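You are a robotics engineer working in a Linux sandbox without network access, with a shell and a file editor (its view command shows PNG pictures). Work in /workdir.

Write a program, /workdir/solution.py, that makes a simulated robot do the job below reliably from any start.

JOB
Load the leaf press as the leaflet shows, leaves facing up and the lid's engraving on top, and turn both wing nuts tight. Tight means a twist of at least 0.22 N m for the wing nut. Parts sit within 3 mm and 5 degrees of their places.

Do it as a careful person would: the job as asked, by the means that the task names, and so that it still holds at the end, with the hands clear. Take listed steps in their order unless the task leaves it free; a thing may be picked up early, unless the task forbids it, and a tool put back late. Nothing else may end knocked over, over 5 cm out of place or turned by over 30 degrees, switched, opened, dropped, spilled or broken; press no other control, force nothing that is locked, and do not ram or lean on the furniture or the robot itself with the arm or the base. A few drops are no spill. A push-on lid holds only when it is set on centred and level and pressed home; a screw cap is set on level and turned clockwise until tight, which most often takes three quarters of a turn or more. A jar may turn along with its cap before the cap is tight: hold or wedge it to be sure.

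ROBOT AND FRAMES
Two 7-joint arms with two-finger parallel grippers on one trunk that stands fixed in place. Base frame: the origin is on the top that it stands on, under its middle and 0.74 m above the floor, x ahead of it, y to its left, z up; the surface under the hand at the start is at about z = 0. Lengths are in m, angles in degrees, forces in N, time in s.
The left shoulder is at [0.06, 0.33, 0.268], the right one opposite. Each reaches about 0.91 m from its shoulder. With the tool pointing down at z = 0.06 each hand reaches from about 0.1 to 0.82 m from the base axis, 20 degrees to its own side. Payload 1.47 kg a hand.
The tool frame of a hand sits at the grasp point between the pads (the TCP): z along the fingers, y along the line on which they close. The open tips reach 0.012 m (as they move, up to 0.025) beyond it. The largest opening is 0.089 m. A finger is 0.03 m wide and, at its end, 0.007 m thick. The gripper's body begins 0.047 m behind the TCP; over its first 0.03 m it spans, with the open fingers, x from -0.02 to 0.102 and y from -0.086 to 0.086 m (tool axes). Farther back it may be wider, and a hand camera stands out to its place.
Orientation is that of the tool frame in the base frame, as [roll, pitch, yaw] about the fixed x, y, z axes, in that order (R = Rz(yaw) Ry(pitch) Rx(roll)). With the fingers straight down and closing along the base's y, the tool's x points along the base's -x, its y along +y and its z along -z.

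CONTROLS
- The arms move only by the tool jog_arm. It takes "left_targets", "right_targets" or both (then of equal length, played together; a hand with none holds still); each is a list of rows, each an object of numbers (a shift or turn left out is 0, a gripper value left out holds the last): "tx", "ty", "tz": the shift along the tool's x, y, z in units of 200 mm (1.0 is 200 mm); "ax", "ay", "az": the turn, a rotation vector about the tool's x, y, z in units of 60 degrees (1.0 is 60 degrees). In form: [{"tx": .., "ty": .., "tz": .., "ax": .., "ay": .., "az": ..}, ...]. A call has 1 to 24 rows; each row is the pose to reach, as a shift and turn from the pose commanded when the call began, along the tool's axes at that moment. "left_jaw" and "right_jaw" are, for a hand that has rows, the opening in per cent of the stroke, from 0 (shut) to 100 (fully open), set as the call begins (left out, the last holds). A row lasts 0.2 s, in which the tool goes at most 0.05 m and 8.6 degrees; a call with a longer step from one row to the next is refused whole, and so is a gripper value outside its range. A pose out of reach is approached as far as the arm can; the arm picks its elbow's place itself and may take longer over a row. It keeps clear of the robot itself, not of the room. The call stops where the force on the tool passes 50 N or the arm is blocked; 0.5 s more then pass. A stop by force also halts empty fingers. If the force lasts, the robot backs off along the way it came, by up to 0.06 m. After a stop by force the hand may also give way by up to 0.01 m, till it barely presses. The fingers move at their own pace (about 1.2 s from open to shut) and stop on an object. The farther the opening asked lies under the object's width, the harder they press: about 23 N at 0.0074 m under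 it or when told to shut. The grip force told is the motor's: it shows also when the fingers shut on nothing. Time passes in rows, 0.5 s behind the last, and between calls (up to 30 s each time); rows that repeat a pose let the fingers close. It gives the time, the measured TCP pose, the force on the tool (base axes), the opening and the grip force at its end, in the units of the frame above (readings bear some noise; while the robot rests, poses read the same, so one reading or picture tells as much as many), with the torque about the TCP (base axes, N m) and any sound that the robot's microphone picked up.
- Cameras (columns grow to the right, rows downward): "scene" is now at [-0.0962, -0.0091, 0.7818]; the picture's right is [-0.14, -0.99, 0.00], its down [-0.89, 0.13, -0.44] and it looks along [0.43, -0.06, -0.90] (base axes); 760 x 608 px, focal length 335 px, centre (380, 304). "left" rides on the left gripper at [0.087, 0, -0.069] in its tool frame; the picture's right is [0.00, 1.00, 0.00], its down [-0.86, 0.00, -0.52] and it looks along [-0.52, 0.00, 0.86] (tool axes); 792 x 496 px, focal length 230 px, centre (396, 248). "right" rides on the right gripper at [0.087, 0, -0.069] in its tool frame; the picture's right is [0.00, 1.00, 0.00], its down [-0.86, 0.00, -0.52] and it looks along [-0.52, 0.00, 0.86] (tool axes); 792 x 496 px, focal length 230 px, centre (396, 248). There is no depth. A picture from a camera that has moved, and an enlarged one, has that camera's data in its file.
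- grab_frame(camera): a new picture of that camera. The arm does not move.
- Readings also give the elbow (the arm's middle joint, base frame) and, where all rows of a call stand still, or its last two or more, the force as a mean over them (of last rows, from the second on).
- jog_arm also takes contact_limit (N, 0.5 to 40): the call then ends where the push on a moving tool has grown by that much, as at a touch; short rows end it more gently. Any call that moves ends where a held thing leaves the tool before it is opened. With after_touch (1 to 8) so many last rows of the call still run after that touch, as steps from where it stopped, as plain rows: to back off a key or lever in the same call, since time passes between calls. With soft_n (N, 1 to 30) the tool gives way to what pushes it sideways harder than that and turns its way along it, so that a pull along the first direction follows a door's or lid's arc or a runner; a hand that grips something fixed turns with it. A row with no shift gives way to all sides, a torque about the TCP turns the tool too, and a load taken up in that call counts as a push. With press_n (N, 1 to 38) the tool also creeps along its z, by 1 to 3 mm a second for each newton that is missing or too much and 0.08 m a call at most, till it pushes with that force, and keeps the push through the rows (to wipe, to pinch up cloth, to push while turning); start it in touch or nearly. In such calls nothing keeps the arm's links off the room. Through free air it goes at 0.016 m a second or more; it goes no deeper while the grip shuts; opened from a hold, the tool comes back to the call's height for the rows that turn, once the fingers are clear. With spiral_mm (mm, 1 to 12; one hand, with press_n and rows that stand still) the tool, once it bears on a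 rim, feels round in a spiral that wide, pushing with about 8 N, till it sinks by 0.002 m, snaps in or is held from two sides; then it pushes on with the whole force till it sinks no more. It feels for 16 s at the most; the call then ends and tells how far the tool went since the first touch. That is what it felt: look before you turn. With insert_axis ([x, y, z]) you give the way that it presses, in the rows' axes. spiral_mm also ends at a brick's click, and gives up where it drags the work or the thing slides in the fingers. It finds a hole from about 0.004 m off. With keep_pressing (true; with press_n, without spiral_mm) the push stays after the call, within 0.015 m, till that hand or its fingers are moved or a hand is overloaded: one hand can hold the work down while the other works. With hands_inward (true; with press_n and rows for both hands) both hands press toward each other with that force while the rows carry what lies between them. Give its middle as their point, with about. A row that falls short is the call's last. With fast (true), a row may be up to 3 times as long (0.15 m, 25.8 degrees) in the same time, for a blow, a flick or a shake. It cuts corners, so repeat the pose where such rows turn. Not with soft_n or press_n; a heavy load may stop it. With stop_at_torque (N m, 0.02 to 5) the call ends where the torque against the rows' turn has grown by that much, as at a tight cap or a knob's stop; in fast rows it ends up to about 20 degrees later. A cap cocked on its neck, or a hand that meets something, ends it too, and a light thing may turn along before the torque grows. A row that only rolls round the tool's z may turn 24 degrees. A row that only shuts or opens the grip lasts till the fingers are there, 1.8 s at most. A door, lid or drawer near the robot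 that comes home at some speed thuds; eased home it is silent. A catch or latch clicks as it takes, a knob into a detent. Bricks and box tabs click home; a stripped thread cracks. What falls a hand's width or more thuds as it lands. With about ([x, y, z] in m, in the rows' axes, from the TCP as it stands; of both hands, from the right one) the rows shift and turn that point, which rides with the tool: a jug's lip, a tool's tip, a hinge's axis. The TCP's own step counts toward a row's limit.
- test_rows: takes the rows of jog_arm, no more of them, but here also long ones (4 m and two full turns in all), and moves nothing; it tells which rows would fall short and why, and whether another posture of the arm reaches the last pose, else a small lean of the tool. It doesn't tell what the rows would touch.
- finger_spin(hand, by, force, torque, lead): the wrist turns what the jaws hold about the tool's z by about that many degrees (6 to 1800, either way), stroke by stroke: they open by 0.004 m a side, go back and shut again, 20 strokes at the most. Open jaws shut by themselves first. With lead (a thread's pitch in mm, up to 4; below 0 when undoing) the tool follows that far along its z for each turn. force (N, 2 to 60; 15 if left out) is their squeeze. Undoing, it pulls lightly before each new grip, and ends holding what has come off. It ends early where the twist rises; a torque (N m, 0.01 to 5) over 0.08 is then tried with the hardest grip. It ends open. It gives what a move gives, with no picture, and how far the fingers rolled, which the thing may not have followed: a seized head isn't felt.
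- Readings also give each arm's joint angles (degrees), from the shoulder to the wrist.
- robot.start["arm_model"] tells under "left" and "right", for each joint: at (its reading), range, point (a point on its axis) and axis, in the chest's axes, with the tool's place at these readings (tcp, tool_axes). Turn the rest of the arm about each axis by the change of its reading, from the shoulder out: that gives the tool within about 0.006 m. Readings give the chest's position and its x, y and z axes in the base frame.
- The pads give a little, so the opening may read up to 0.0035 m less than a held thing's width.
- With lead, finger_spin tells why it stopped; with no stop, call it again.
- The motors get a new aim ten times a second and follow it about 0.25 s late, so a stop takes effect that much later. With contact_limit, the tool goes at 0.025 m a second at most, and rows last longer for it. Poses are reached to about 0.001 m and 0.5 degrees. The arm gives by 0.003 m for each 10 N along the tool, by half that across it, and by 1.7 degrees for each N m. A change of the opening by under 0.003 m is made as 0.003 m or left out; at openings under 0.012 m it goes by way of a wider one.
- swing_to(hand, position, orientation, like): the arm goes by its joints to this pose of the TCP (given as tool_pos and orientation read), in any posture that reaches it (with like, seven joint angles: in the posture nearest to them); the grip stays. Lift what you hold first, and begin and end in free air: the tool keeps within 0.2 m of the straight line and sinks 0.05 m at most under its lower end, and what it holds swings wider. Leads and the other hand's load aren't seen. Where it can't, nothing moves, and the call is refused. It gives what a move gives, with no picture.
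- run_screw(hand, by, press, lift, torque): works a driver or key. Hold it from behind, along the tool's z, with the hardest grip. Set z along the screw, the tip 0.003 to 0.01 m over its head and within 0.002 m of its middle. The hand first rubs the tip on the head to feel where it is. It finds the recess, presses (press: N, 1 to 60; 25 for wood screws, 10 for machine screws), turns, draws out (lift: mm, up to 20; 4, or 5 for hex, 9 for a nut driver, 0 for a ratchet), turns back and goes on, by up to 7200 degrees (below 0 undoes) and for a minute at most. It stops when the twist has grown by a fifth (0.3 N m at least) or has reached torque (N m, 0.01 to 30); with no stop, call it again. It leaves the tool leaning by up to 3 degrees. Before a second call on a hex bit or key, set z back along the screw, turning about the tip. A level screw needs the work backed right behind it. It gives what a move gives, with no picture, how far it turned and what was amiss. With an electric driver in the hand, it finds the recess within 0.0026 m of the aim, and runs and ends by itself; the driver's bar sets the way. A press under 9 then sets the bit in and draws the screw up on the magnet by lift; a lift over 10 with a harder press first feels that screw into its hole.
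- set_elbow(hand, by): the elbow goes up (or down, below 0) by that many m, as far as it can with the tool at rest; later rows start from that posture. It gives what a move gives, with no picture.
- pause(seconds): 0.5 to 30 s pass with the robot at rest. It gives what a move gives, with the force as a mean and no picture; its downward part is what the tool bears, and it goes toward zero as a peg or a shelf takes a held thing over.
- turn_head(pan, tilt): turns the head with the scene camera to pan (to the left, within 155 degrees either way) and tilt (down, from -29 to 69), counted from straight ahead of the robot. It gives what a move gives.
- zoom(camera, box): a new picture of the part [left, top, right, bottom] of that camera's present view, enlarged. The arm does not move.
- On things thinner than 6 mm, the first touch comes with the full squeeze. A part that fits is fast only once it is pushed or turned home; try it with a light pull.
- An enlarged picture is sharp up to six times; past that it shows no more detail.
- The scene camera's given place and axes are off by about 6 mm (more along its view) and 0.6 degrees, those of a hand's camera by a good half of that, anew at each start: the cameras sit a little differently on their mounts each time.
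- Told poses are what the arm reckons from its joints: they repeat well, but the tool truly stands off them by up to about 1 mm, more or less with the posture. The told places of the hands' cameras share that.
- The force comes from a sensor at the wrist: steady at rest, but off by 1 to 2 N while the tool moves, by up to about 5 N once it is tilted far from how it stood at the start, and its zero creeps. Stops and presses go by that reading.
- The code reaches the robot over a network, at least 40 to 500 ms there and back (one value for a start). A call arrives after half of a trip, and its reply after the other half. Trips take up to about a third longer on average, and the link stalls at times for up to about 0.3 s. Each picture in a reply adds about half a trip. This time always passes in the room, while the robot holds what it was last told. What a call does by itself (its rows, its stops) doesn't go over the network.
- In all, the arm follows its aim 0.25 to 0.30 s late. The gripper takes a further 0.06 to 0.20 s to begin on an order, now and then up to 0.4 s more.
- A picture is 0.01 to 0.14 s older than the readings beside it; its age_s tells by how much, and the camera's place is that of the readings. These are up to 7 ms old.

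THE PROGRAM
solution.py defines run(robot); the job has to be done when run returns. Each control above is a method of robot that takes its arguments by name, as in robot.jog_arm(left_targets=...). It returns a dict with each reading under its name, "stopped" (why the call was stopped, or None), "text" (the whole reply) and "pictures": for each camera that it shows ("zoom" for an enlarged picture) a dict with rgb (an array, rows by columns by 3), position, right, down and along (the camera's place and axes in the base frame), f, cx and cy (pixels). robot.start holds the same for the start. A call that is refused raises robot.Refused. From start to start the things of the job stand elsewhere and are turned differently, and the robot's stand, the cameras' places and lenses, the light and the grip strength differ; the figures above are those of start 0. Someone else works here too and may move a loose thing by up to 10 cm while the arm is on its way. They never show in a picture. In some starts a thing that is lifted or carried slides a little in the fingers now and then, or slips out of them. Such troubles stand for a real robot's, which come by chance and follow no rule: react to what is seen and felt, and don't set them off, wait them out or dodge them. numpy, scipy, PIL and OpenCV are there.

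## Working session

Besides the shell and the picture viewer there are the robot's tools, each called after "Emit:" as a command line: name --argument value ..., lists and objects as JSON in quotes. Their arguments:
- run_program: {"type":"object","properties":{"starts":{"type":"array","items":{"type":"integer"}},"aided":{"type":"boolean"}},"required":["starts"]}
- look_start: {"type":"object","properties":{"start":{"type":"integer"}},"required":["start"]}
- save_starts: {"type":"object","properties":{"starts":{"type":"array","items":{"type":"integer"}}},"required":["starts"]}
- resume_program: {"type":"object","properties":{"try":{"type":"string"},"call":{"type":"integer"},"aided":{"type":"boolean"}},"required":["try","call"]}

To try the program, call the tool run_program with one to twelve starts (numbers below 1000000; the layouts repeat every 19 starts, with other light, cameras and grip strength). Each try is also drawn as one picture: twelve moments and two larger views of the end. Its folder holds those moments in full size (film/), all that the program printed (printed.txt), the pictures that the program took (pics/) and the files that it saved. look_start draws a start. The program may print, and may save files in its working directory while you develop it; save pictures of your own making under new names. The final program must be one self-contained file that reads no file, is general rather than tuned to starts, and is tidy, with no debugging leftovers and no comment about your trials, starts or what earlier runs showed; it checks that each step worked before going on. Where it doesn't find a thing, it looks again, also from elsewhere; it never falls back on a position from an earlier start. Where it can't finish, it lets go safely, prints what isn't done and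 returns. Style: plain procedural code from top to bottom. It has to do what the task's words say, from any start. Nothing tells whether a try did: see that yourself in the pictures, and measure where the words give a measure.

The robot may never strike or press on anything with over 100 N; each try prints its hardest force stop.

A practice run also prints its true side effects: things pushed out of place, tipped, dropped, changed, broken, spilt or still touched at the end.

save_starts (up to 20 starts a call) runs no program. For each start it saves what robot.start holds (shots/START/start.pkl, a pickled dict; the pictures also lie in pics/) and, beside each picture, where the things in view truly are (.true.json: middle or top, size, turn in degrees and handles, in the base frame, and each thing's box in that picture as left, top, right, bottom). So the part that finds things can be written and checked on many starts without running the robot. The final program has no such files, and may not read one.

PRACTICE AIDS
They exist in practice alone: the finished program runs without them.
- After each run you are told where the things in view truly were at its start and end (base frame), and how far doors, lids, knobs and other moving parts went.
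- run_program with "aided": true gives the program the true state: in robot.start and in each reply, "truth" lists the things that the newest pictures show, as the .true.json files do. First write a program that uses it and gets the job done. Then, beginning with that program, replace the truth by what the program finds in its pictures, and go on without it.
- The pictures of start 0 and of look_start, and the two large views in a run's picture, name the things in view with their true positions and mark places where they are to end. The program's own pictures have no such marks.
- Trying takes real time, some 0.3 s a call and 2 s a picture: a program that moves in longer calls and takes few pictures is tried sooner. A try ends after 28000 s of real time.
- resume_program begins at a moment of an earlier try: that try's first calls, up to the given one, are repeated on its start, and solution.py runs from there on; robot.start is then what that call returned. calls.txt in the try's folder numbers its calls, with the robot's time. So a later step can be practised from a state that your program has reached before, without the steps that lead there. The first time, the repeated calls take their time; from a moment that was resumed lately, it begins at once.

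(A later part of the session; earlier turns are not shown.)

```bash
cd /workdir/my; cat parts/h_stock.py parts/i_handle.py
```

```text
# ---------------------------------------------------------------- where things are

def loose(kind):
    return [thing for thing in state["things"] if thing["kind"] == kind]


def missing(kind):
    return len(loose(kind)) < state["needed"].count(kind)


def forget(thing):
    state["things"] = [other for other in state["things"] if other is not thing]
    state["searched"].discard(thing["kind"])


def lost(thing):
    forget(thing)
    return Trouble(f"the {thing['kind']} isn't where it was")


def level(at, axes):
    return {"at": np.array(at, float), "axes": turn("z", heading(axes[:, 0]))}


def lean_of(thing):
    return np.degrees(np.arccos(np.clip(thing["axes"][2, 2], -1, 1)))


def stack_top():
    return offset(loose("base")[0], UP * state["stack"])


def gap_to(plate, point):
    """How far a point lies outside a plate, seen from above."""
    return np.linalg.norm(np.maximum(np.abs(to_local(level(plate["at"], plate["axes"]), point)[:2]) - (LENGTH / 2, WIDTH / 2), 0))


def overviews():
    """Views of the whole table, from one place after another."""
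    middle = state["board"]["at"][1] if "board" in state else -0.15
    for hand, x, y, z, yaw in (("right", 0.42, -0.04, 0.46, 180), ("left", 0.42, 0.12, 0.46, 180),
                               ("right", 0.27, 0.0, 0.42, -90), ("left", 0.24, 0.08, 0.42, 90), ("right", 0.36, -0.15, 0.42, 180)):
        use(hand)
        pose = with_eye_at(hand, [x, middle + y, z], yaw)
        if reachable(hand, route(hand, pose)):
            travel(hand, pose, FULL_OPENING)
            views = [photo(hand)]
            width, height = 2 * views[0]["centre"]
            boxes = [np.array([left, top, left + 0.38, top + 0.38]) * [width, height, width, height] for left in (0.13, 0.49) for top in (0, 0.24)]
            yield views + [photo(hand, box) for box in boxes]


def find_leaflet(views):
    """The line along which the leaflet stands: the nearest long white edge beyond the board."""
    best = (0.3, level(state["board"]["at"] * [1, 1, 0] + [0.17, 0, 0], np.eye(3)))
    for yaw in np.arange(-6, 6.1, 0.5):
        frame = level(state["board"]["at"] * [1, 1, 0] + [0.21, 0, 0], turn("z", yaw))
        points = from_local(frame, grid(np.zeros(3), (0.055, 0.12), 0.001))
        white = colour_masks(top_view(views, points))["plain"].mean(1)
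        for index in range(10, len(white) - 6):
            score = white[index:index + 6].mean() - white[index - 10:index - 1].mean() - 0.004 * index
            if score > best[0]:
                best = (score, dict(frame, at=points[index, points.shape[1] // 2]))
    return best[1]


def on_ground(views, place):
    """Whether mostly board or wood lies round a place, short of the leaflet and off the robot's feet."""
    masks = colour_masks(top_view(views, grid(place, 0.034, 0.002)))
    ground = np.maximum(masks["teal"], 2 * masks["wood"]) > 0.5
    feet = [np.hypot(*(place[:2] - foot)) for foot in (*SHOULDER.values(), (0, 0))]
    return ground.mean() > 0.42 and min(feet) > 0.085 and to_local(state["leaflet"], place)[0] < -0.005


def sightings(views, kind):
    """What may be a thing of this kind in views of the whole table, the likeliest first."""
    middle, half = state["board"]["at"] * [1, 1, 0] - [0.035, 0, 0], (0.24, 0.44)
    on_lid = [stack_top()] if state["top"] == "lid" and loose("base") else []
    if kind == "nut":
        found = find_nut_spots(views, middle + 0.012 * UP, half)
        found += [spot for lid in on_lid for spot in find_nut_spots(views, lid["at"] + 0.008 * UP, 0.1)
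                  if gap_to(lid, spot["at"]) == 0 and np.linalg.norm(spot["at"] - lid["at"]) < 0.055]
        return sorted((spot for spot in found if on_ground(views, spot["at"])), key=lambda spot: -spot["score"])[:6]
    if kind == "washer":
        found = find_washers(views, middle + 0.02 * UP, half)
        found += [spot for lid in on_lid for spot in find_washers(views, lid["at"] + WASHER_THICK * UP, 0.1) if gap_to(lid, spot["at"]) == 0]
        return sorted((spot for spot in found if spot["score"] > 0.55 and on_ground(views, spot["at"])), key=lambda spot: -spot["score"])
    found = []
    for height in (0.022, 0.06):
        if height not in views[0]:
            views[0][height] = find_plates(views, middle + height * UP, half)
        found += [plate for plate in views[0][height] if plate["kind"] == (state["top"] if kind == "base" else kind)
                  and to_local(state["leaflet"], plate["at"])[0] < 0]
    return [dict(plate, kind=kind) for plate in sorted(found, key=lambda plate: -plate["score"])]


def is_known(thing, eye):
    """Whether a sighting is only another look at something already noted."""
    def seen_at(point):
        return eye + (point - eye) * (thing["at"][2] - eye[2]) / (point[2] - eye[2])

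    for other in state["things"]:
        distance = np.linalg.norm(seen_at(other["at"]) - thing["at"])
        if other["kind"] == thing["kind"] and distance < 0.02:
            return True
        if thing["kind"] in ("nut", "washer"):
            if other["kind"] == "washer" and distance < 0.017:
                return True
            if other["kind"] in ("red", "yellow", "green", "felt") and gap_to(other, thing["at"]) == 0:
                return True
            if other["kind"] == "base" and min(np.linalg.norm(seen_at(tip - drop * UP) - thing["at"])
                                               for tip in bolt_tips(other) for drop in (0, 0.01, 0.02, 0.03)) < 0.017:
                return True
    return False


def take_stock(kinds):
    """Looks over the table for the missing things of these kinds, unless that has just been in vain."""
    kinds = [kind for kind in dict.fromkeys(kinds) if missing(kind) and kind not in state["searched"]]
    for views in overviews() if kinds else ():
        state["board"] = find_board(views) or state["board"]
        if "seen" not in state["leaflet"]:
            state["leaflet"] = dict(find_leaflet(views), seen=True)
        for kind in filter(missing, kinds):
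            for thing in sightings(views, kind):
                if missing(kind) and not is_known(thing, camera(views[0])["at"]):
                    state["things"].append(thing)
                    try:
                        if kind in ("base", "nut"):
                            examine(thing)
                    except Trouble:
                        forget(thing)
        if not any(map(missing, kinds)):
            break
    state["searched"].update(filter(missing, kinds))


def find(kind):
    """The loose things of a kind, of which there has to be one."""
    if not loose(kind):
        state["searched"].discard(kind)
    take_stock([kind])
    if not loose(kind):
        raise Trouble(f"can't find the {kind}")
    return loose(kind)


def examine(thing, hand=None):
    """Measures a thing's pose from close by, with the other hand if this one gets no view. A thing that isn't there is forgotten."""
    measure = {"base": examine_press, "washer": examine_washer, "nut": examine_nut}.get(thing["kind"], examine_plate)
    hand = hand or hands_for(thing["at"])[0]
    try:
        measure(hand, thing)
    except NoView:
        measure(other_than(hand), thing)


def in_place(view, plate, beyond, way):
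    """Whether a view shows the part of a plate's outline that lies beyond a point where it is expected."""
    shape = outline(LENGTH, WIDTH)
    shape = shape[(from_local(plate, shape[:, :3]) - beyond) @ way > 0]
    return support(view, fit_outline([view], plate, shape, (0.003,), (0.002, 0.002, 0.001, 0.01, 0.01, 0.02)), shape, 0.002) >= 0.3


def fit_plate(view, found, heights):
    """The exact pose of a plate found in a view, or None. Lying level at one of the heights is likelier than leaning."""
    shape, eye, reaches = outline(LENGTH, WIDTH), camera(view)["at"], (0.009, 0.005, 0.003, 0.0015)

    def merit(plate):
        return plate["support"] + min(support(view, plate, shape[shape[:, 0] * end > 0], 0.0015) for end in (-1, 1))

    guesses = [dict(found, at=eye + (found["at"] - eye) * (height - eye[2]) / (found["at"][2] - eye[2])) for height in heights]
    best = max((fit_level([view], guess, shape, reaches) for guess in guesses), key=merit)
    free = fit_outline([view], found, shape, reaches, (0.02, 0.02, 0.015, 0.1, 0.1, 0.2))
    if (lean_of(free) > 2.5 or abs(free["at"][2] - best["at"][2]) > 0.003) and merit(free) > max(merit(best) + 0.2, 1.0):
        best = free
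    state["dbg"] = merit(best)
    return {"at": best["at"], "axes": best["axes"]} if merit(best) > 0.75 else None


def plate_in_view(hand, plate, kind, heights, yaws=range(0, 360, 30)):
    """Looks at the place of a plate, from a second side if its edges are unclear, and returns its pose, or None."""
    whole, eyes = from_local(plate, [(x, y, 0) for x in (-0.108, 0.108) for y in (-0.04, 0.04)]), []
    for _ in range(2):
        look_down_on(hand, plate["at"], 0.23, 0.05, eyes, yaws, whole)
        view = close_up(hand, plate["at"], 0.13)
        found = [seen for seen in find_plates([view], plate["at"], 0.16) if seen["kind"] == kind and np.linalg.norm(seen["at"] - plate["at"]) < 0.045]
        fitted = found and fit_plate(view, found[0], heights)
        if fitted or not found:
            return fitted or None
        eyes.append(camera(view)["at"])
    return None


def examine_plate(hand, plate):
    floors = [0, BOARD_TOP, RISER_TOP] + [stack_top()["at"][2] for press in loose("base") if gap_to(press, plate["at"]) == 0]
    found = plate_in_view(hand, plate, plate["kind"], THICK[plate["kind"]] + np.array(floors))
    if found is None:
        raise lost(plate)
    plate.update(found)


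def bolt_from_above(hand, tip):
    look_down_on(hand, tip, 0.15)
    return find_bolt(close_up(hand, tip, 0.012), tip, 0.005, 0.1)


def examine_press(hand, press):
    """Finds the press by the outline of its top plate, and exactly by the tips of its free bolts."""
    heights, on_board = THICK["base"] + state["stack"] + np.array([0, BOARD_TOP]), floor_height(press["at"]) > 0
    yaws = [90 * SIDE[hand] + change for change in (0, -45, 45)] if on_board else range(0, 360, 30)
    top = plate_in_view(hand, dict(press, at=np.r_[press["at"][:2], heights[int(on_board)]]), state["top"], heights, yaws)
    if top is not None:
        press.update(at=top["at"] - state["stack"] * top["axes"][:, 2], axes=top["axes"] @ turn("z", 180 * (top["axes"][1, 0] < 0)))
    elif "seen_by" not in press:
        raise lost(press)
    tips, free = bolt_tips(press), [end for end in (0, 1) if end not in state["nuts_on"]]
    found = {end: find_bolt(close_up(hand, tips[end], 0.012), tips[end], 0.004, 0.07) for end in free}
    found = {end: bolt_from_above(hand, tips[end]) if tip is None else tip for end, tip in found.items()}
    seen = [end for end, tip in found.items() if tip is not None]
    if len(seen) < (max(len(free), 1) if top is None else state["top"] in ("base", "felt")):
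        raise lost(press)
    if len(seen) == 2:
        if abs(np.linalg.norm(found[1] - found[0]) - BOLT_SPACING) > 0.003:
            raise lost(press)
        press["axes"] = turn("z", heading(found[1] - found[0]) - heading(tips[1] - tips[0])) @ press["axes"]
    if seen:
        press["at"] = press["at"] + np.mean([found[end] - bolt_tips(press)[end] for end in seen], 0)
    press["seen_by"] = hand


def washer_in_view(hand, place):
    """Looks straight down at a place and returns the pose of the washer there, or None."""
    look_down_on(hand, place, 0.17)
    views = [close_up(hand, place, 0.03)]
    found = [washer for washer in find_washers(views, place, 0.03) if washer["score"] > 0.45]
    if not found:
        return None
    rim = np.array([(WASHER_SIZE / 2 * x, WASHER_SIZE / 2 * y, 0, x, y, 0) for x, y, _ in (turn("z", angle)[:, 0] for angle in range(0, 360, 6))])
    found = fit_level(views, found[0], rim, (0.0015, 0.0008))
    return {"at": found["at"], "axes": np.eye(3)}


def examine_washer(hand, washer):
    pegs = from_local(state["board"], [(-0.095, y, 0.009) for y in (-0.026, 0.026)])
    on_peg = np.hypot(*(pegs - washer["at"])[:, :2].T).min() < 0.012
    floor = stack_top()["at"][2] if washer["at"][2] > 0.045 else pegs[0, 2] if on_peg else floor_height(washer["at"])
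    found = washer_in_view(hand, np.r_[washer["at"][:2], floor + WASHER_THICK])
    if found is None:
        raise lost(washer)
    washer.update(found)


def examine_nut(hand, nut):
    """Looks at a nut's place from three sides."""
    floors = floor_height(grid(nut["at"], 0.022, 0.022)) if nut["at"][2] < 0.045 else stack_top()["at"][2:]
    place, views = np.r_[nut["at"][:2], floors.mean() + 0.007], []
    for _ in range(3):
        look_down_on(hand, place, 0.25, avoid=[camera(view)["at"] for view in views])
        views.append(close_up(hand, place, 0.04))
    found = fit_nut(views, place, (floors.min(), floors.max()))
    taken = any(np.linalg.norm(other["at"] - found["at"]) < 0.012 for other in state["things"] if other is not nut)
    if taken or found["score"] < 50:
        raise lost(nut)
    nut.update(found)


def prepare(hand):
    """Balances the colours of a hand's camera and finds how it sits, from the plates on that hand's side."""
    for eye in ((0.42, -0.19, 0.46), (0.42, -0.05, 0.46), (0.4, -0.3, 0.46)):
        use(hand)
        pose = with_eye_at(hand, np.add(eye, (0, 0.15 if hand == "left" else 0, 0)), 180)
        if not reachable(hand, route(hand, pose)):
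            continue
        travel(hand, pose, FULL_OPENING)
        view = photo(hand)
        balance_colours(view)
        board = find_board([view])
        if board is None:
            continue
        state.update(board=board, turning_line=board["at"][0] + 0.03, leaflet=level(board["at"] * [1, 1, 0] + [0.17, 0, 0], np.eye(3)))
        places = riser_places()[(SIDE[hand] + 1) // 2::2]
        plates = [dict(plate, at=np.r_[plate["at"][:2], RISER_TOP + THICK[plate["kind"]]])
                  for plate in find_plates([view], places[1] + 0.006 * UP, (0.17, 0.14))
                  if plate["kind"] != "base" and np.hypot(*(places - plate["at"])[:, :2].T).min() < 0.02]
        if len(plates) < 2:
            continue
        views = []
        for x, y, z, yaw in ((0.03, 0, 0.26, 180), (0.05, -0.1, 0.26, 90), (0.03, 0.07, 0.26, 25),
                             (0.03, -0.02, 0.14, 25), (0.07, 0.05, 0.14, 90), (0.03, -0.08, 0.14, 180)):
            travel(hand, pointing_down(np.r_[places[1, :2] + [x, y * SIDE[hand]], z], yaw * SIDE[hand]))
            views.append(photo(hand))
        if calibrate(views, plates) > 0.3:
            return
    raise Trouble(f"can't find the board and its plates with the {hand} camera")


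# ---------------------------------------------------------------- picking up and setting down

def first_in_reach(hand, options, tries=30):
    """The cheapest option whose poses, one after the other, the arm can reach from where it is."""
    options = [option for option in options if crowding(option["poses"][-1]) < 2]
    if options:
        use(hand)
    for option in sorted(options, key=lambda option: option.get("cost", 0) + crowding(option["poses"][-1]))[:tries]:
        goals = []
        for pose in option["poses"]:
            goals += route(hand, pose, start=goals[-1] if goals else None)
        if reachable(hand, goals):
            return option
    return None


def descend(hand, pose):
    """Comes down to just short of a pose, watching for a touch, and lines up there."""
    if jog(hand, path(hand, [backed_off(pose, 0.03), backed_off(pose, 0.006)]), contact_limit=6):
        raise Trouble(f"the {hand} hand met something on its way down")
    align(hand, backed_off(pose, 0.006), 0.001)


def hover_over(pose):
    above = backed_off(pose, 0.03)
    return offset(above, UP * max(CARRY_HEIGHT - above["at"][2], 0))


def pick(hand, thing, grip):
    """Takes a thing. A grip tells the pose, the opening before, the width expected, the squeeze and whether the floor is close."""
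    pose, way = grip["poses"][0], grip["poses"][0]["axes"][:, 2]
    travel(hand, hover_over(pose), grip["opening"])
    top = stack_top() if thing["kind"] == "base" else thing
    if thing["kind"] in THICK and not in_place(photo(hand), top, pose["at"], pose["axes"][:, 0]):
        raise Trouble(f"the {thing['kind']} has moved")
    descend(hand, pose)
    growth = fingertip(max(grip["squeeze"], 0.02)) - fingertip(grip["opening"])
    depth = (pose["at"] - tool(hand)["at"]) @ way
    if feel(hand, way * (depth + (growth + 0.002 if grip["on_floor"] else 0)), 3):
        short = (pose["at"] - tool(hand)["at"]) @ way
        if short > 0.002:
            raise Trouble(f"a finger came down on the {thing['kind']} or beside it")
        jog(hand, [backed_off(tool(hand), growth + 0.0008)] * 4)
    state["held"] = {"hand": hand, "thing": thing, "back": tool(hand), "opening": grip["opening"]}
    set_jaws(hand, grip["squeeze"])
    if not (still_held() and grip["least"] < state[hand + "_opening"] < grip["width"] + 0.003):
        set_jaws(hand, grip["opening"])
        state["held"] = None
        raise Trouble(f"the fingers missed the {thing['kind']}")
    pose = tool(hand)
    state["held"].update(at=to_local(pose, thing["at"]) * [1, 0, 1], axes=pose["axes"].T @ thing["axes"])


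def still_held():
    hand = state["held"]["hand"]
    if state[hand + "_gripper_force"] < 1.5:
        control("pause", seconds=0.6)  # soft felt may throw the fingers back for a moment
    return state[hand + "_gripper_force"] > 1 and state[hand + "_opening"] > 0.0015


def held_thing():
    """The held thing as it stands now."""
    held, pose = state["held"], tool(state["held"]["hand"])
    return dict(held["thing"], at=from_local(pose, held["at"]), axes=pose["axes"] @ held["axes"])


def tool_for(place):
    """The tool's pose that brings the held thing to a place."""
    axes = place["axes"] @ state["held"]["axes"].T
    return {"at": place["at"] - axes @ state["held"]["at"], "axes": axes}


def carry(hand, pose, height=CARRY_HEIGHT):
    travel(hand, pose, height=height)
    if not still_held():
        raise Trouble(f"the {state['held']['thing']['kind']} slipped out")


def release(hand):
    held = state["held"]
    held["thing"].update(held_thing())
    set_jaws(hand, held["opening"])
    state["held"] = None
    move(hand, [backed_off(tool(hand), 0.03) if lean_of(tool(hand)) > 135 else offset(tool(hand), 0.05 * UP)])


def set_down(hand, pose, height=CARRY_HEIGHT):
    """Carries the held thing over a place, lowers it till it touches and lets go."""
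    above = offset(pose, UP * max(height - pose["at"][2], 0.008))
    carry(hand, above, above["at"][2])
    if not (jog(hand, path(hand, [offset(pose, 0.008 * UP)]), contact_limit=6) or feel(hand, -0.014 * UP, 3)):
        feel(hand, -0.06 * UP, 3)
    jog(hand, [offset(tool(hand), 0.0005 * UP)] * 2)
    release(hand)


def low_carry(hand, pose):
    """The least height at which the hand and what it holds pass over everything on the way to a pose."""
    start, thing = tool(hand), held_thing()
    load = to_local(start, top_points(thing))
    bottom = thing["at"][2] - THICK["base"] if thing["kind"] == "base" else top_points(thing)[:, 2].min()
    points = np.r_[obstacles(start["at"], state["held"]["thing"]), obstacles(pose["at"], state["held"]["thing"])]
    points = points[(points[:, 2] < 0.1) & (to_local(state["leaflet"], points)[:, 0] < 0)]
    height = max(start["at"][2], pose["at"][2]) + 0.005
    for step in path(hand, route(hand, pose, height), 0.01, 5):
        local = to_local(step, points)[:, :2]
        under = np.all((local > load[:, :2].min(0) - 0.008) & (local < load[:, :2].max(0) + 0.008), 1)
        height = max(height, start["at"][2] + np.max(points[under, 2], initial=0) - bottom + 0.005,
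                     step["at"][2] - room(step, points, state["held"]["opening"], margin=0.008) + 0.005)
    return height


def recover():
    """After a mishap: puts back what is still in the fingers, and gets the hands off the table."""
    held = state["held"]
    if held:
        try:
            if still_held():
                set_down(held["hand"], held["back"])
        except Trouble:
            if still_held():
                raise
    if state["held"]:
        forget(held["thing"])
        state["held"] = None
    for hand in SIDE:
        if tool(hand)["at"][2] < CARRY_HEIGHT - 0.005:
            set_jaws(hand, max(state[hand + "_opening"], 0.03))
            move(hand, [hover_over(tool(hand))])


def plate_grips(hand, plate):
    """Grips across a plate's width that leave room for the gripper and the plate's near end in view."""
    kind, points, options = plate["kind"], obstacles(plate["at"], plate), []
    depth = THICK[kind] + {"base": -0.003, "felt": 0.0}.get(kind, 0.002)
    for flip in (0, 180):
        for along in (0, -0.02, 0.02, -0.04, 0.04):
            for tilt in (0, 12, 24, 34):
                axes = plate["axes"] @ turn("z", flip) @ turn("y", 180 + tilt)
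                tips = from_local(plate, [along, 0, 0.008 * np.sin(np.radians(tilt)) - depth])
                pose = backed_off({"at": tips, "axes": axes}, fingertip(WIDTH))
                spare = room(pose, points, 0.068, WIDTH) - 0.0008
                pose = backed_off(pose, max(-spare, 0))
                end = max(to_local(pose, from_local(plate, [(-0.1, 0, -0.012), (0.1, 0, -0.012)])) - state["camera"][hand], key=lambda end: end[0])
                if depth + spare > 0.0035 and (kind == "base" or end[0] < 0.17 * end[2]):
                    options.append({"poses": [pose], "opening": 0.068, "width": WIDTH, "least": 0.044,
                                    "squeeze": 0.049 if kind == "felt" else 0.051, "on_floor": spare < 0.001,
                                    "cost": abs(along) / 0.02 + tilt / 10 + abs(wrist_angle(hand, pose)) / 150 - min(spare, 0) / 0.002})
    return options


def nut_grip(hand, nut, points, yaw, tilt, roll, shift):
    """The deepest grip on a nut with the tool turned so, or None if the nut wouldn't stay between the pads."""
    pose = pointing_down(nut["at"], yaw, tilt, roll)
    x, y, z = to_local(pose, top_points(nut)).T
    width = np.ptp(y)
    opening = width + 0.011
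    pose["at"] = from_local(pose, [shift, (y.max() + y.min()) / 2, z.max() + 0.001 - fingertip(width)])
    spare = room(pose, points, opening, width - 0.002, 0.0015) - 0.0004
    pose = backed_off(pose, max(-spare, 0))
    local = to_local(pose, top_points(nut))
    near = local[(np.abs(local[:, 0]) < 0.016) & (local[:, 2] < fingertip(width) + 0.002)]
    local = local[(np.abs(local[:, 0]) < 0.0135) & (local[:, 2] < fingertip(width) - 0.0018)]
    if len(local) < 30 or np.ptp(local[:, 1]) < max(0.9 * width, np.ptp(near[:, 1]) - 0.0008):
        return None
    sides = local[local[:, 1] > local[:, 1].max() - 0.0007], local[local[:, 1] < local[:, 1].min() + 0.0007]
    bite = min(fingertip(width) - side[:, 2].min() for side in sides)
    shifts = cv2.convexHull(np.float32((sides[0][:, None] - sides[1])[..., ::2].reshape(-1, 2) / np.ptp(local[:, 1])))
    slant = np.degrees(np.arctan(max(-cv2.pointPolygonTest(shifts, (0, 0), True), 0)))  # of the line between the pads' touches
    if slant > 20:
        return None
    askew = np.degrees(np.arccos(min(np.abs(pose["axes"][:, 1] @ nut["axes"]).max(), 1)))
    rolls = 1.5 * (lean_of(nut) < 105) * abs(pose["axes"][:, 1] @ nut["axes"][:, 0])
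    return {"poses": [pose], "opening": opening, "width": width + 0.002, "least": 0.0025, "squeeze": 0.0, "on_floor": spare < 0.002,
            "cost": slant / 5 + askew / 20 + rolls - min(bite, 0.005) / 0.0012 + (abs(tilt) + abs(roll)) / 25 + abs(wrist_angle(hand, pose)) / 300}


def pinches(nut, points):
    """Grips of the left hand on the wing tips of a nut that lies on them, with the camera on the wings' side."""
    yaw = heading(nut["axes"][:, 0]) + 90
    yaw += 180 * (turn("z", yaw)[:, 0] @ nut["axes"][:, 2] > 0)
    grips = [nut_grip("left", nut, points, yaw, 0, roll, shift) for shift in (0.0095, 0.007) for roll in (0, -12, 12)]
    return [dict(grip, least=0.031) for grip in grips if grip and grip["width"] > 0.033]


def tip_over(hand, nut):
    """With the fingertips astride its hub, tips a nut that would roll onto its wings. False if there is no room for that."""
    yaw, floor = heading(nut["axes"][:, 2]), top_points(nut)[:, 2].min()
    outward, points = turn("z", yaw)[:, 0], obstacles(nut["at"], nut)
    start = np.r_[nut["at"][:2], floor + 0.012 + fingertip(0.02)] + 0.0165 * outward
    stroke = 0.009 * (0.9 * outward - UP)
    poses = [pointing_down(start, yaw + flip) for flip in (180, 0)]
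    option = first_in_reach(hand, [{"poses": [pose]} for pose in poses
                                   if min(room(pose, points, 0.02, 0.02), room(offset(pose, stroke), points, 0.02, 0.02)) > 0])
    if option is None:
        return False
    travel(hand, hover_over(option["poses"][0]), 0.02)
    descend(hand, option["poses"][0])
    feel(hand, start - tool(hand)["at"], 3, 0.003)
    feel(hand, stroke, 3)
    move(hand, [hover_over(tool(hand))])
    return True


def move_nut(nut, keep_clear):
    """Lays a nut on a free spot of the board, turned so that it is easy to stand up from there."""
    points, span = obstacles(nut["at"], nut), heading(nut["axes"][:, 0])
    for hand in hands_for(nut["at"]):
        grips = [nut_grip(hand, nut, points, span + change, tilt, roll, shift) for change in range(0, 360, 15)
                 for tilt in (0, -12, 15, 30) for roll in (0, -13, 13, -26, 26) for shift in (0, -0.005, 0.005, -0.009, 0.009)]
        grip = first_in_reach(hand, [dict(grip, cost=grip["cost"] + state["random"].uniform(0, 0.3)) for grip in grips if grip], 80)
        if grip:
            break
    else:
        raise Trouble("neither hand can get at a wing nut")
    pick(hand, nut, grip)
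    points = np.r_[obstacles(state["board"]["at"], nut), keep_clear]
    spots = from_local(state["board"], grid(np.zeros(3), (0.12, 0.2), 0.01).reshape(-1, 3))
    clear = KDTree(points[points[:, 2] > 0.012, :2]).query(spots[:, :2])[0]
    rise, options = nut["at"][2] - top_points(nut)[:, 2].min(), []
    too_far = np.maximum(np.hypot(*(spots[:, :2] - SHOULDER["left"]).T) - 0.62, 0)
    for spot in spots[np.argsort(0.05 * np.linalg.norm(spots - state["board"]["at"], axis=1) + too_far - np.minimum(clear, 0.06))[:60:4]]:
        points = np.r_[obstacles(spot, nut), keep_clear]
        for wings in range(0, 360, 30):
            place = dict(nut, at=spot + rise * UP, axes=turn("z", wings - heading(nut["axes"][:, 2])) @ nut["axes"])
            pose = tool_for(place)
            if room(offset(pose, 0.009 * UP), points, grip["opening"], margin=0.006) > 0:
                later = room(pointing_down(spot + 0.03 * UP, wings + 180), points, 0.046, margin=0.01) > 0
                options.append({"poses": [pose], "cost": len(options) / 60 + abs(wrap(wings + 60)) / 180 + 2 * (not later)})
    option = first_in_reach(hand, options)
    if option is None:
        raise Trouble("there is no room to lay a wing nut down")
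    set_down(hand, option["poses"][0], low_carry(hand, option["poses"][0]))
```

```bash
cd /workdir/my; cat parts/j_job.py
```

```text
# ---------------------------------------------------------------- the steps of the job

def in_the_way(press):
    """The nuts and plates that lie on or close beside the press at some place."""
    def on_risers(thing):
        return thing["kind"] != "nut" and np.hypot(*(riser_places() - thing["at"])[:, :2].T).min() < 0.02 and \
            abs(thing["axes"][:, 0] @ state["board"]["axes"][:, 0]) < 0.15

    return [thing for thing in state["things"] if thing["kind"] not in ("base", "washer") and not on_risers(thing)
            and min(gap_to(press, point) for point in top_points(thing)[::5]) < (0.022 if thing["kind"] == "nut" else 0.012)]


def place_press():
    """Sees to it that the press stands along the board's free middle, with nothing beside it."""
    for _ in range(6):
        take_stock(state["needed"])
        press, board = find("base")[0], state["board"]
        x, y, _ = to_local(board, press["at"])
        good = -0.03 < x < 0.07 and abs(y) < 0.02 and abs(press["axes"][:, 0] @ board["axes"][:, 0]) < 0.25 and lean_of(press) < 2
        places = [dict(press, cost=-1)] if good else []
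        if not (good and state["stack"]):
            places += [dict(press, at=from_local(board, [x, 0, THICK["base"]]), axes=board["axes"] @ turn("z", 90), cost=abs(x - 0.02) * 10)
                       for x in np.arange(-0.02, 0.061, 0.01)]
        place = min(places, key=lambda place: place["cost"] + 2 * len(in_the_way(place)))
        plates = [thing for thing in in_the_way(press) + in_the_way(place) if thing["kind"] != "nut"]
        if plates:
            move_plate(plates[0], [{"at": at + UP * THICK[plates[0]["kind"]], "axes": board["axes"] @ turn("z", 90)} for at in riser_places()
                                   if all(gap_to(other, at) > 0.03 for other in state["things"] if other["kind"] in THICK and other is not plates[0])])
        elif in_the_way(place):
            nut = max(in_the_way(place), key=lambda nut: gap_to(press, nut["at"]))
            examine(nut)
            move_nut(nut, top_points(place))
        elif place["cost"] >= 0:
            examine(press, move_plate(press, [place]))
        else:
            return
    raise Trouble("the press doesn't stand clear")


def plan_plate_pick(plate):
    """Looks at a plate and returns a hand and a grip for it."""
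    examine(plate)
    for hand in hands_for(plate["at"]):
        grip = first_in_reach(hand, plate_grips(hand, plate), 50)
        if grip:
            return hand, grip
    raise Trouble(f"neither hand can get at the {plate['kind']}")


def move_plate(plate, places):
    """Lays a plate, or the press, at the handiest of some places, and tells which hand did it."""
    hand, grip = plan_plate_pick(plate)
    pick(hand, plate, grip)
    poses = [tool_for(dict(place, axes=place["axes"] @ turn("z", flip))) for place in places for flip in (0, 180)]
    option = first_in_reach(hand, [{"poses": [pose], "cost": 10 * np.linalg.norm(pose["at"] - plate["at"])
                                    + abs(wrist_angle(hand, pose) - state[hand + "_joint angles"][6]) / 180} for pose in poses])
    if option is None:
        raise Trouble(f"no place for the {plate['kind']} is in reach")
    pose = option["poses"][0]
    set_down(hand, pose, low_carry(hand, pose) if plate["kind"] == "base" else CARRY_HEIGHT)
    return hand


def measure_held_plate(hand, holes):
    """Finds how the plate sits in the fingers from its edges, and from its near hole while that is empty. Returns the picture."""
    width, height = 2 * state["lens"][hand][2]
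    view = photo(hand, (0.21 * width, 0, 0.79 * width, 0.58 * height))
    shape, plate = outline(LENGTH, WIDTH, holes), held_thing()
    if plate["kind"] == "felt":
        shape[:, 1] *= (state[hand + "_opening"] + 0.0005) / WIDTH  # the squeeze narrows it all along
    shape = shape[to_local(tool(hand), from_local(plate, shape[:, :3]))[:, 0] > 0.025]
    plate = fit_outline([view], plate, shape, (0.007, 0.004, 0.002, 0.0008), (0.006, 0.006, 0.002, 0.05, 0.05, 0.05))
    if support(view, plate, shape, 0.0008) < 0.35:
        raise Trouble(f"the {plate['kind']} doesn't sit in the fingers as it should")
    state["held"].update(at=to_local(tool(hand), plate["at"]), axes=tool(hand)["axes"].T @ plate["axes"])
    return view


def search_pattern(pose):
    """The pose itself, then poses a little beside it."""
    shifts = sorted(((x, y) for x in range(-3, 4) for y in range(-1, 2)), key=lambda shift: np.hypot(shift[0], 1.2 * shift[1]))
    return [offset(pose, turn("z", yaw_of(pose)) @ [0.001 * x, 0.001 * y, 0]) for x, y in shifts[:17]]


def slip_over_bolts(hand, place):
    """From the place at which the held thing would rest on the bolts' tips, feels its way down past them."""
    for trial in search_pattern(place):
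        start = offset(tool_for(trial), 0.003 * UP)
        carry(hand, start, 0)
        align(hand, start)
        feel(hand, -0.012 * UP, 3)
        if held_thing()["kind"] in THICK:
            measure_held_plate(hand, holes=False)
        thing = held_thing()
        if thing["at"][2] < place["at"][2] - 0.0045 and lean_of(thing) < 3.5:
            return
        move(hand, [offset(tool(hand), UP * (place["at"][2] + 0.004 + 0.0015 * lean_of(thing) - thing["at"][2]))])
    raise Trouble(f"the {state['held']['thing']['kind']} doesn't go over the bolts")


def lower_to(hand, height):
    """Lowers the held thing along the bolts till it lies with its top at a height."""
    drop = held_thing()["at"][2] - height
    if drop > 0.008:
        feel(hand, UP * (0.005 - drop), 8, 0.003)
    feel(hand, UP * (height - 0.001 - held_thing()["at"][2]), 3)
    if held_thing()["at"][2] > height + 0.008:
        raise Trouble(f"the {state['held']['thing']['kind']} sticks on the bolts")
    release(hand)


def lay_plate(kind):
    """Puts a plate of this kind over the bolts, and returns it."""
    take_stock(state["needed"])
    press = find("base")[0]
    for plate in find(kind):
        if gap_to(press, plate["at"]) == 0:
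            examine(plate)
            if np.linalg.norm(to_local(stack_top(), plate["at"]) - THICK[kind] * UP) < 0.003 and abs(plate["axes"][:, 0] @ press["axes"][:, 1]) < 0.03:
                return plate  # it has slipped from the fingers right into its place
    place_press()
    press, plate = find("base")[0], min(find(kind), key=lambda plate: plate["at"][1])
    hand, grip = plan_plate_pick(plate)
    if press["seen_by"] != hand:
        examine(press, hand)
    use(hand)
    pick(hand, plate, grip)
    press["seen_by"] = None
    tips = bolt_tips(press)
    places = [{"at": tips.mean(0) + THICK[kind] * UP, "axes": press["axes"] @ turn("z", flip)} for flip in (0, 180)]
    place = min(places, key=lambda place: abs(wrap(yaw_of(tool_for(place)) - 90 * SIDE[hand])))
    ahead = -turn("z", yaw_of(tool_for(place)))[:, 0]
    near = max(tips, key=lambda tip: tip @ ahead)
    sight = near - from_local(tool_for(place), state["camera"][hand])
    hidden = (0.008 + THICK[kind]) * max(sight @ ahead / -sight[2] + 0.3, 0)
    carry(hand, offset(tool_for(place), 0.008 * UP - (0.028 + hidden) * ahead))
    seen = find_bolt(measure_held_plate(hand, holes=True), near, 0.003, 0.16)
    if seen is None:
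        raise Trouble("the press isn't where it was")
    slip_over_bolts(hand, offset(place, seen - near))
    lower_to(hand, stack_top()["at"][2] + THICK[kind])
    return plate


def load_layer(number):
    """Lays a layer, unless that has been done, and sees that it lies flat on the others with both bolts through it."""
    kind = LAYERS[number - 1]
    if state["stack"] < sum(THICK[layer] for layer in LAYERS[:number]) - 0.001:
        forget(lay_plate(kind))
        state["needed"].remove(kind)
        state.update(top=kind, stack=state["stack"] + THICK[kind])
    press = find("base")[0]
    examine(press, min(SIDE, key=lambda hand: tool(hand)["at"][2]))
    if lean_of(press) > 2:
        raise Trouble(f"the {kind} doesn't lie flat")


def hand_for_bolt(end):
    return "left" if from_shoulder("left", bolt_tips(find("base")[0])[end])[0] < 0.69 else "right"


def free_bolt(hand, end):
    """The tip of a bolt, seen from straight above."""
    press = loose("base")[0]
    for _ in range(2):
        seen = bolt_from_above(hand, bolt_tips(press)[end])
        if seen is not None:
            press["at"] = press["at"] + seen - bolt_tips(press)[end]
            return seen
        examine_press(hand, press)
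    raise Trouble("can't make out the bolt")


def pick_washer(washer, hands):
    """Takes a washer by its rim with the first of the hands that can, and tells which that is."""
    for hand in hands:
        examine(washer, hand)
        points, grips = obstacles(washer["at"], washer), []
        for yaw in heading(stack_top()["axes"][:, 0]) + np.arange(0, 360, 15):
            for shift in (0, -0.008, 0.008):
                pose = pointing_down(washer["at"] + UP * (fingertip(WASHER_SIZE) - WASHER_THICK - 0.001) + shift * turn("z", yaw)[:, 0], yaw)
                spare = room(pose, points, 0.034, WASHER_SIZE) - 0.0004
                if spare > -0.002:
                    grips.append({"poses": [backed_off(pose, max(-spare, 0))], "opening": 0.034, "width": WASHER_SIZE, "least": 0.019, "squeeze": 0.0,
                                  "on_floor": spare < 0.001, "cost": abs(wrap(yaw - yaw_of(tool(hand)))) / 100 + 2 * bool(shift)})
        grip = first_in_reach(hand, grips)
        if grip:
            pick(hand, washer, grip)
            state["held"]["back"] = tool_for({"at": stack_top()["at"] + WASHER_THICK * UP, "axes": held_thing()["axes"]})
            return hand
    raise Trouble("neither hand can get at a washer")


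def lay_washer(hand, end):
    washer = max(find("washer"), key=lambda washer: (washer["at"][2] > 0.045, from_shoulder("right", washer["at"])[0]))
    first = pick_washer(washer, (hand, other_than(hand)))
    if first != hand:
        set_down(first, state["held"]["back"])
        pick_washer(washer, (hand,))
    place = {"at": free_bolt(hand, end) + WASHER_THICK * UP, "axes": held_thing()["axes"]}
    carry(hand, offset(tool_for(place), 0.01 * UP))
    slip_over_bolts(hand, place)
    lower_to(hand, stack_top()["at"][2] + WASHER_THICK)
    forget(washer)


def washer_on_bolt(hand, end):
    """Looks whether a washer lies round a bolt. One that lies beside the bolt is noted."""
    seat = np.r_[bolt_tips(loose("base")[0])[end][:2], stack_top()["at"][2] + WASHER_THICK]
    seen = washer_in_view(hand, seat)
    if seen is not None and np.linalg.norm(seen["at"] - seat) > 0.004:
        state["things"].append(dict(seen, kind="washer"))
        return False
    return seen is not None


def load_washer(end):
    """Lays a washer on a bolt. One that has slipped from the fingers may be there already."""
    hand = hand_for_bolt(end)
    if not (missing("washer") and washer_on_bolt(hand, end)):
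        lay_washer(hand, end)
        if not washer_on_bolt(hand, end):
            raise Trouble("the washer doesn't lie round its bolt")
    state["needed"].remove("washer")


def stand_up(nut):
    """Pinches a nut by its wing tips and, with the left hand tilted nearly level, stands it on the lid. False if it can't be pinched so."""
    grip = first_in_reach("left", pinches(nut, obstacles(nut["at"], nut)))
    if grip is None:
        return False
    pick("left", nut, grip)
    spot, options = from_local(stack_top(), [-0.012, 0.005, 0]), []
    distance, bearing = from_shoulder("left", spot)
    before = np.r_[SHOULDER["left"], CARRY_HEIGHT] + min(distance, 0.62) * turn("z", bearing)[:, 0]
    for tilt in (86, 83, 80, 77):
        for yaw in (135, 128, 142, 121, 150):
            pose = pointing_down(spot, yaw, tilt)
            body = to_local(tool("left"), top_points(held_thing())) @ pose["axes"].T
            pose["at"] = spot - np.r_[body[:, :2].mean(0), body[:, 2].min()]
            options.append({"poses": [pointing_down(before, yaw), pose]})
    option = first_in_reach("left", options)
    if option is None:
        raise Trouble("the left hand can't be tilted over the lid")
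    carry("left", option["poses"][0])
    set_down("left", option["poses"][1])
    move("left", option["poses"][:1])
    return True


def over_wings(hand, nut):
    """The pose in which the fingers close on the flats of an upright nut's wings, with room in the wrist to turn it clockwise."""
    poses = [pointing_down(nut["at"] + NUT_GRIP_HEIGHT * UP, heading(nut["axes"][:, 0]) + flip) for flip in (0, 180)]
    return min(poses, key=lambda pose: abs(wrist_angle(hand, pose) - 70 * SIDE[hand]))


def come_round_nut(hand, pose):
    travel(hand, hover_over(pose), NUT_OPENING)
    descend(hand, pose)
    if feel(hand, UP * (pose["at"][2] - tool(hand)["at"][2]), 3):
        raise Trouble("a finger came down on the wing nut")


def close_on_wings(hand):
    if not 0.002 < set_jaws(hand, 0) < 0.005:
        set_jaws(hand, NUT_OPENING)
        raise Trouble("the fingers didn't close on the wings")


def pick_upright(hand, nut):
    """Centres an upright nut under the hand by a pinch on its tips, then takes it by the wings. False if there is no room for that."""
    flats, points = over_wings(hand, nut), obstacles(nut["at"], nut)
    turning = [dict(flats, axes=turn("z", angle) @ flats["axes"]) for angle in (-90, -60, -30, 0)]
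    if min(room(pose, points, NUT_OPENING) for pose in turning) < 0.001 or not first_in_reach(hand, [{"poses": turning[::3]}]):
        return False
    come_round_nut(hand, turning[0])
    span = set_jaws(hand, NUT_SPAN - 0.004)
    gripped = state[hand + "_gripper_force"] > 2
    set_jaws(hand, NUT_OPENING)
    if not gripped or abs(span - NUT_SPAN) > 0.002:
        raise Trouble("the wing nut isn't between the fingers")
    jog(hand, [dict(tool(hand), axes=tool(hand)["axes"] @ turn("z", -15 * min(row, 6))) for row in range(1, 9)])
    close_on_wings(hand)
    pose = tool(hand)
    state["held"] = {"hand": hand, "thing": nut, "back": pose, "opening": NUT_OPENING,
                     "at": np.array([0, 0, pose["at"][2] - nut["at"][2]]), "axes": pose["axes"].T @ level(nut["at"], pose["axes"])["axes"]}
    return True


def twist(hand, angle, count, sink=0.0, **options):
    """Turns the hand clockwise about its own axis, and lowers its aim, in so many rows. A loaded arm stretches, so the aim draws in a little."""
    start = tool(hand)
    way = -UP - 0.15 * turn("z", from_shoulder(hand, start["at"])[1])[:, 0]
    return jog(hand, [{"at": start["at"] + way * sink * part, "axes": start["axes"] @ turn("z", angle * part)}
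                      for part in np.arange(1, count + 1) / count], **options)


def start_nut(hand, end):
    """Sets the held nut on a bolt and turns it a little under a light push, till a light pull shows that the thread holds it."""
    tip = free_bolt(hand, end)
    pose = pointing_down(tip + UP * (NUT_HEIGHT / 2 + state["held"]["at"][2]), from_shoulder(hand, tip)[1] + 270)
    carry(hand, offset(pose, 0.02 * UP))
    for trial in search_pattern(pose):
        start = offset(trial, 0.012 * UP)
        carry(hand, start, 0)
        align(hand, start)
        unloaded = control("pause", seconds=0.6)[hand + "_ft_force"][2]
        if feel(hand, -0.016 * UP, 3):
            twist(hand, 0, 2, 0.002)
            twist(hand, 15, 2)
            twist(hand, 0, 3, -0.006)
            pull = unloaded - control("pause", seconds=0.6)[hand + "_ft_force"][2]
            if pull > 1:
                twist(hand, 0, 3, 0.0035)
                set_jaws(hand, NUT_OPENING)
                forget(state["held"]["thing"])
                state["held"] = None
                state["needed"].remove("nut")
                state["nuts_on"][end] = 15.0
                move(hand, [over_wings(hand, {"at": nut_middle(loose("base")[0], end), "axes": turn("z", yaw_of(tool(hand)))})])
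                close_on_wings(hand)
                return
        move(hand, [offset(tool(hand), UP * (start["at"][2] - tool(hand)["at"][2]))])
    raise Trouble("the wing nut doesn't take the thread")


def tighten(hand, unloaded):
    """Presses on a seated nut, turns it on in small steps and tells whether the twist grew to that of a tight one."""
    twist(hand, 0, 2, 2 * PRESS_DEPTH)
    for _ in range(15):
        twist(hand, 1.2, 2)
        tight = state[hand + "_wrist_torque"][2] - unloaded >= TIGHT
        if tight:
            break
    twist(hand, 0, 2, -2 * PRESS_DEPTH)
    return tight


def run_down(hand, end):
    """Turns the nut between the fingers clockwise, half a turn a grip, till it is tight. Pressing down keeps the press from turning along."""
    grip, unloaded = tool(hand), state[hand + "_wrist_torque"][2]
    while state["nuts_on"][end] < FREE_TURN + 3 * 360:
        parts = 1 if state["nuts_on"][end] < FREE_TURN - 300 else 2
        stroke = min(180, SIDE[hand] * state[hand + "_joint angles"][6] + 160)
        twist(hand, 0, 2, parts * PRESS_DEPTH)
        seated = any(twist(hand, stroke / parts, 11 * parts, stop_at_torque=SEATED) for _ in range(parts))
        if seated:
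            tight = tighten(hand, unloaded)
        else:
            twist(hand, 0, 2, -parts * PRESS_DEPTH)
        turned = (yaw_of(grip) - yaw_of(tool(hand)) + 90) % 360 - 90
        state["nuts_on"][end] += turned
        set_jaws(hand, NUT_OPENING)
        unloaded = state[hand + "_wrist_torque"][2]
        if seated and tight:
            move(hand, [hover_over(tool(hand))])
            if state["nuts_on"][end] < FREE_TURN - 360:
                raise Trouble("the wing nut jams before it is down")
            return
        grip = over_wings(hand, {"at": grip["at"] - UP * (NUT_GRIP_HEIGHT + PITCH * turned / 360), "axes": turn("z", yaw_of(tool(hand)))})
        move(hand, [grip])
        close_on_wings(hand)
    raise Trouble("the wing nut doesn't get tight")


def take_nut_on_bolt(hand, end):
    """Looks whether a nut is on a bolt, and if so closes the fingers on its wings."""
    middle = nut_middle(loose("base")[0], end)
    look_down_on(hand, middle, 0.15)
    wings = find_wings(close_up(hand, middle, 0.03), middle)
    if (wings is None) == (end in state["nuts_on"]):
        if wings is None:
            del state["nuts_on"][end]
            state["needed"].append("nut")
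        else:
            state["nuts_on"][end] = 0.0
            state["needed"].remove("nut")
    if wings is not None:
        come_round_nut(hand, over_wings(hand, {"at": middle, "axes": turn("z", wings)}))
        close_on_wings(hand)
    return wings is not None


def fetch_nut(hand):
    """Gets a loose nut upright into a hand: by way of a free spot if need be, onto its wing tips, then onto its foot."""
    tipped = None
    for _ in range(8):
        nut = min(find("nut"), key=lambda nut: (lean_of(nut) > 30, np.linalg.norm(nut["at"] - stack_top()["at"])))
        in_reach = from_shoulder("left", nut["at"])[0] < 0.69
        looking = hand if lean_of(nut) < 30 else "left" if in_reach else "right"
        examine(nut, looking)
        lean = lean_of(nut)
        if lean < 30 and looking != hand:
            continue
        if lean < 30 and pick_upright(hand, nut):
            return
        if 65 < lean < 105 and in_reach and tipped is not nut and tip_over("left", nut):
            tipped = nut
        elif not (105 <= lean < 122 and in_reach and stand_up(nut)):
            tipped = None
            move_nut(nut, np.zeros((0, 3)))
    raise Trouble("the wing nut doesn't stand up")


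def load_nut(end):
    """Screws a nut onto a bolt. After a mishap it may be on the bolt already."""
    examine(find("base")[0], hand_for_bolt(end))
    hand = hand_for_bolt(end)
    if not ((end in state["nuts_on"] or missing("nut")) and take_nut_on_bolt(hand, end)):
        fetch_nut(hand)
        start_nut(hand, end)
    run_down(hand, end)


def persist(step, *arguments):
    """Does a step, and after a mishap does it again."""
    for attempts_left in range(6, -1, -1):
        try:
            return step(*arguments)
        except Trouble as trouble:
            if not attempts_left:
                raise
            print(f"Trying again: {trouble}.")
            recover()


def begin(robot):
    state.clear()
    state.update(robot.start, robot=robot, things=[], held=None, top="base", stack=0.0, nuts_on={}, searched=set(), turning_line=0.32,
                 needed=[*LAYERS, "washer", "washer", "base", "nut", "nut"], random=np.random.default_rng(0),
                 gain={}, mount={}, camera={}, lens={})
    for hand in SIDE:
        picture, pose = robot.start["pictures"][hand], tool(hand)
        state["gain"][hand], state["mount"][hand] = np.ones(3), np.zeros(6)
        state["camera"][hand] = to_local(pose, picture["position"])
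        state["lens"][hand] = (pose["axes"].T @ np.column_stack([picture["right"], picture["down"], picture["along"]]),
                               picture["f"], np.array([picture["cx"], picture["cy"]]))


def run(robot):
    begin(robot)
    steps = [("set up the left camera", prepare, "left"), ("set up the right camera", prepare, "right")]
    steps += [(f"lay layer {number} ({kind})", load_layer, number) for number, kind in enumerate(LAYERS, 1)]
    steps += [(f"lay the {side} washer", load_washer, end) for end, side in enumerate(("right", "left"))]
    steps += [(f"screw on the {side} wing nut", load_nut, end) for end, side in enumerate(("right", "left"))]
    for done, (_, step, argument) in enumerate(steps):
        try:
            persist(step, argument)
        except Trouble as trouble:
            print(f"Stopped: {trouble}. Not done: " + "; ".join(name for name, _, _ in steps[done:]) + ".")
            break
    else:
        print("The leaf press is loaded and both wing nuts are tight.")
    for finish in (recover, lambda: park("left"), lambda: park("right")):
        try:
            finish()
        except Trouble as trouble:
            print(f"Couldn't get a hand clear: {trouble}.")
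```

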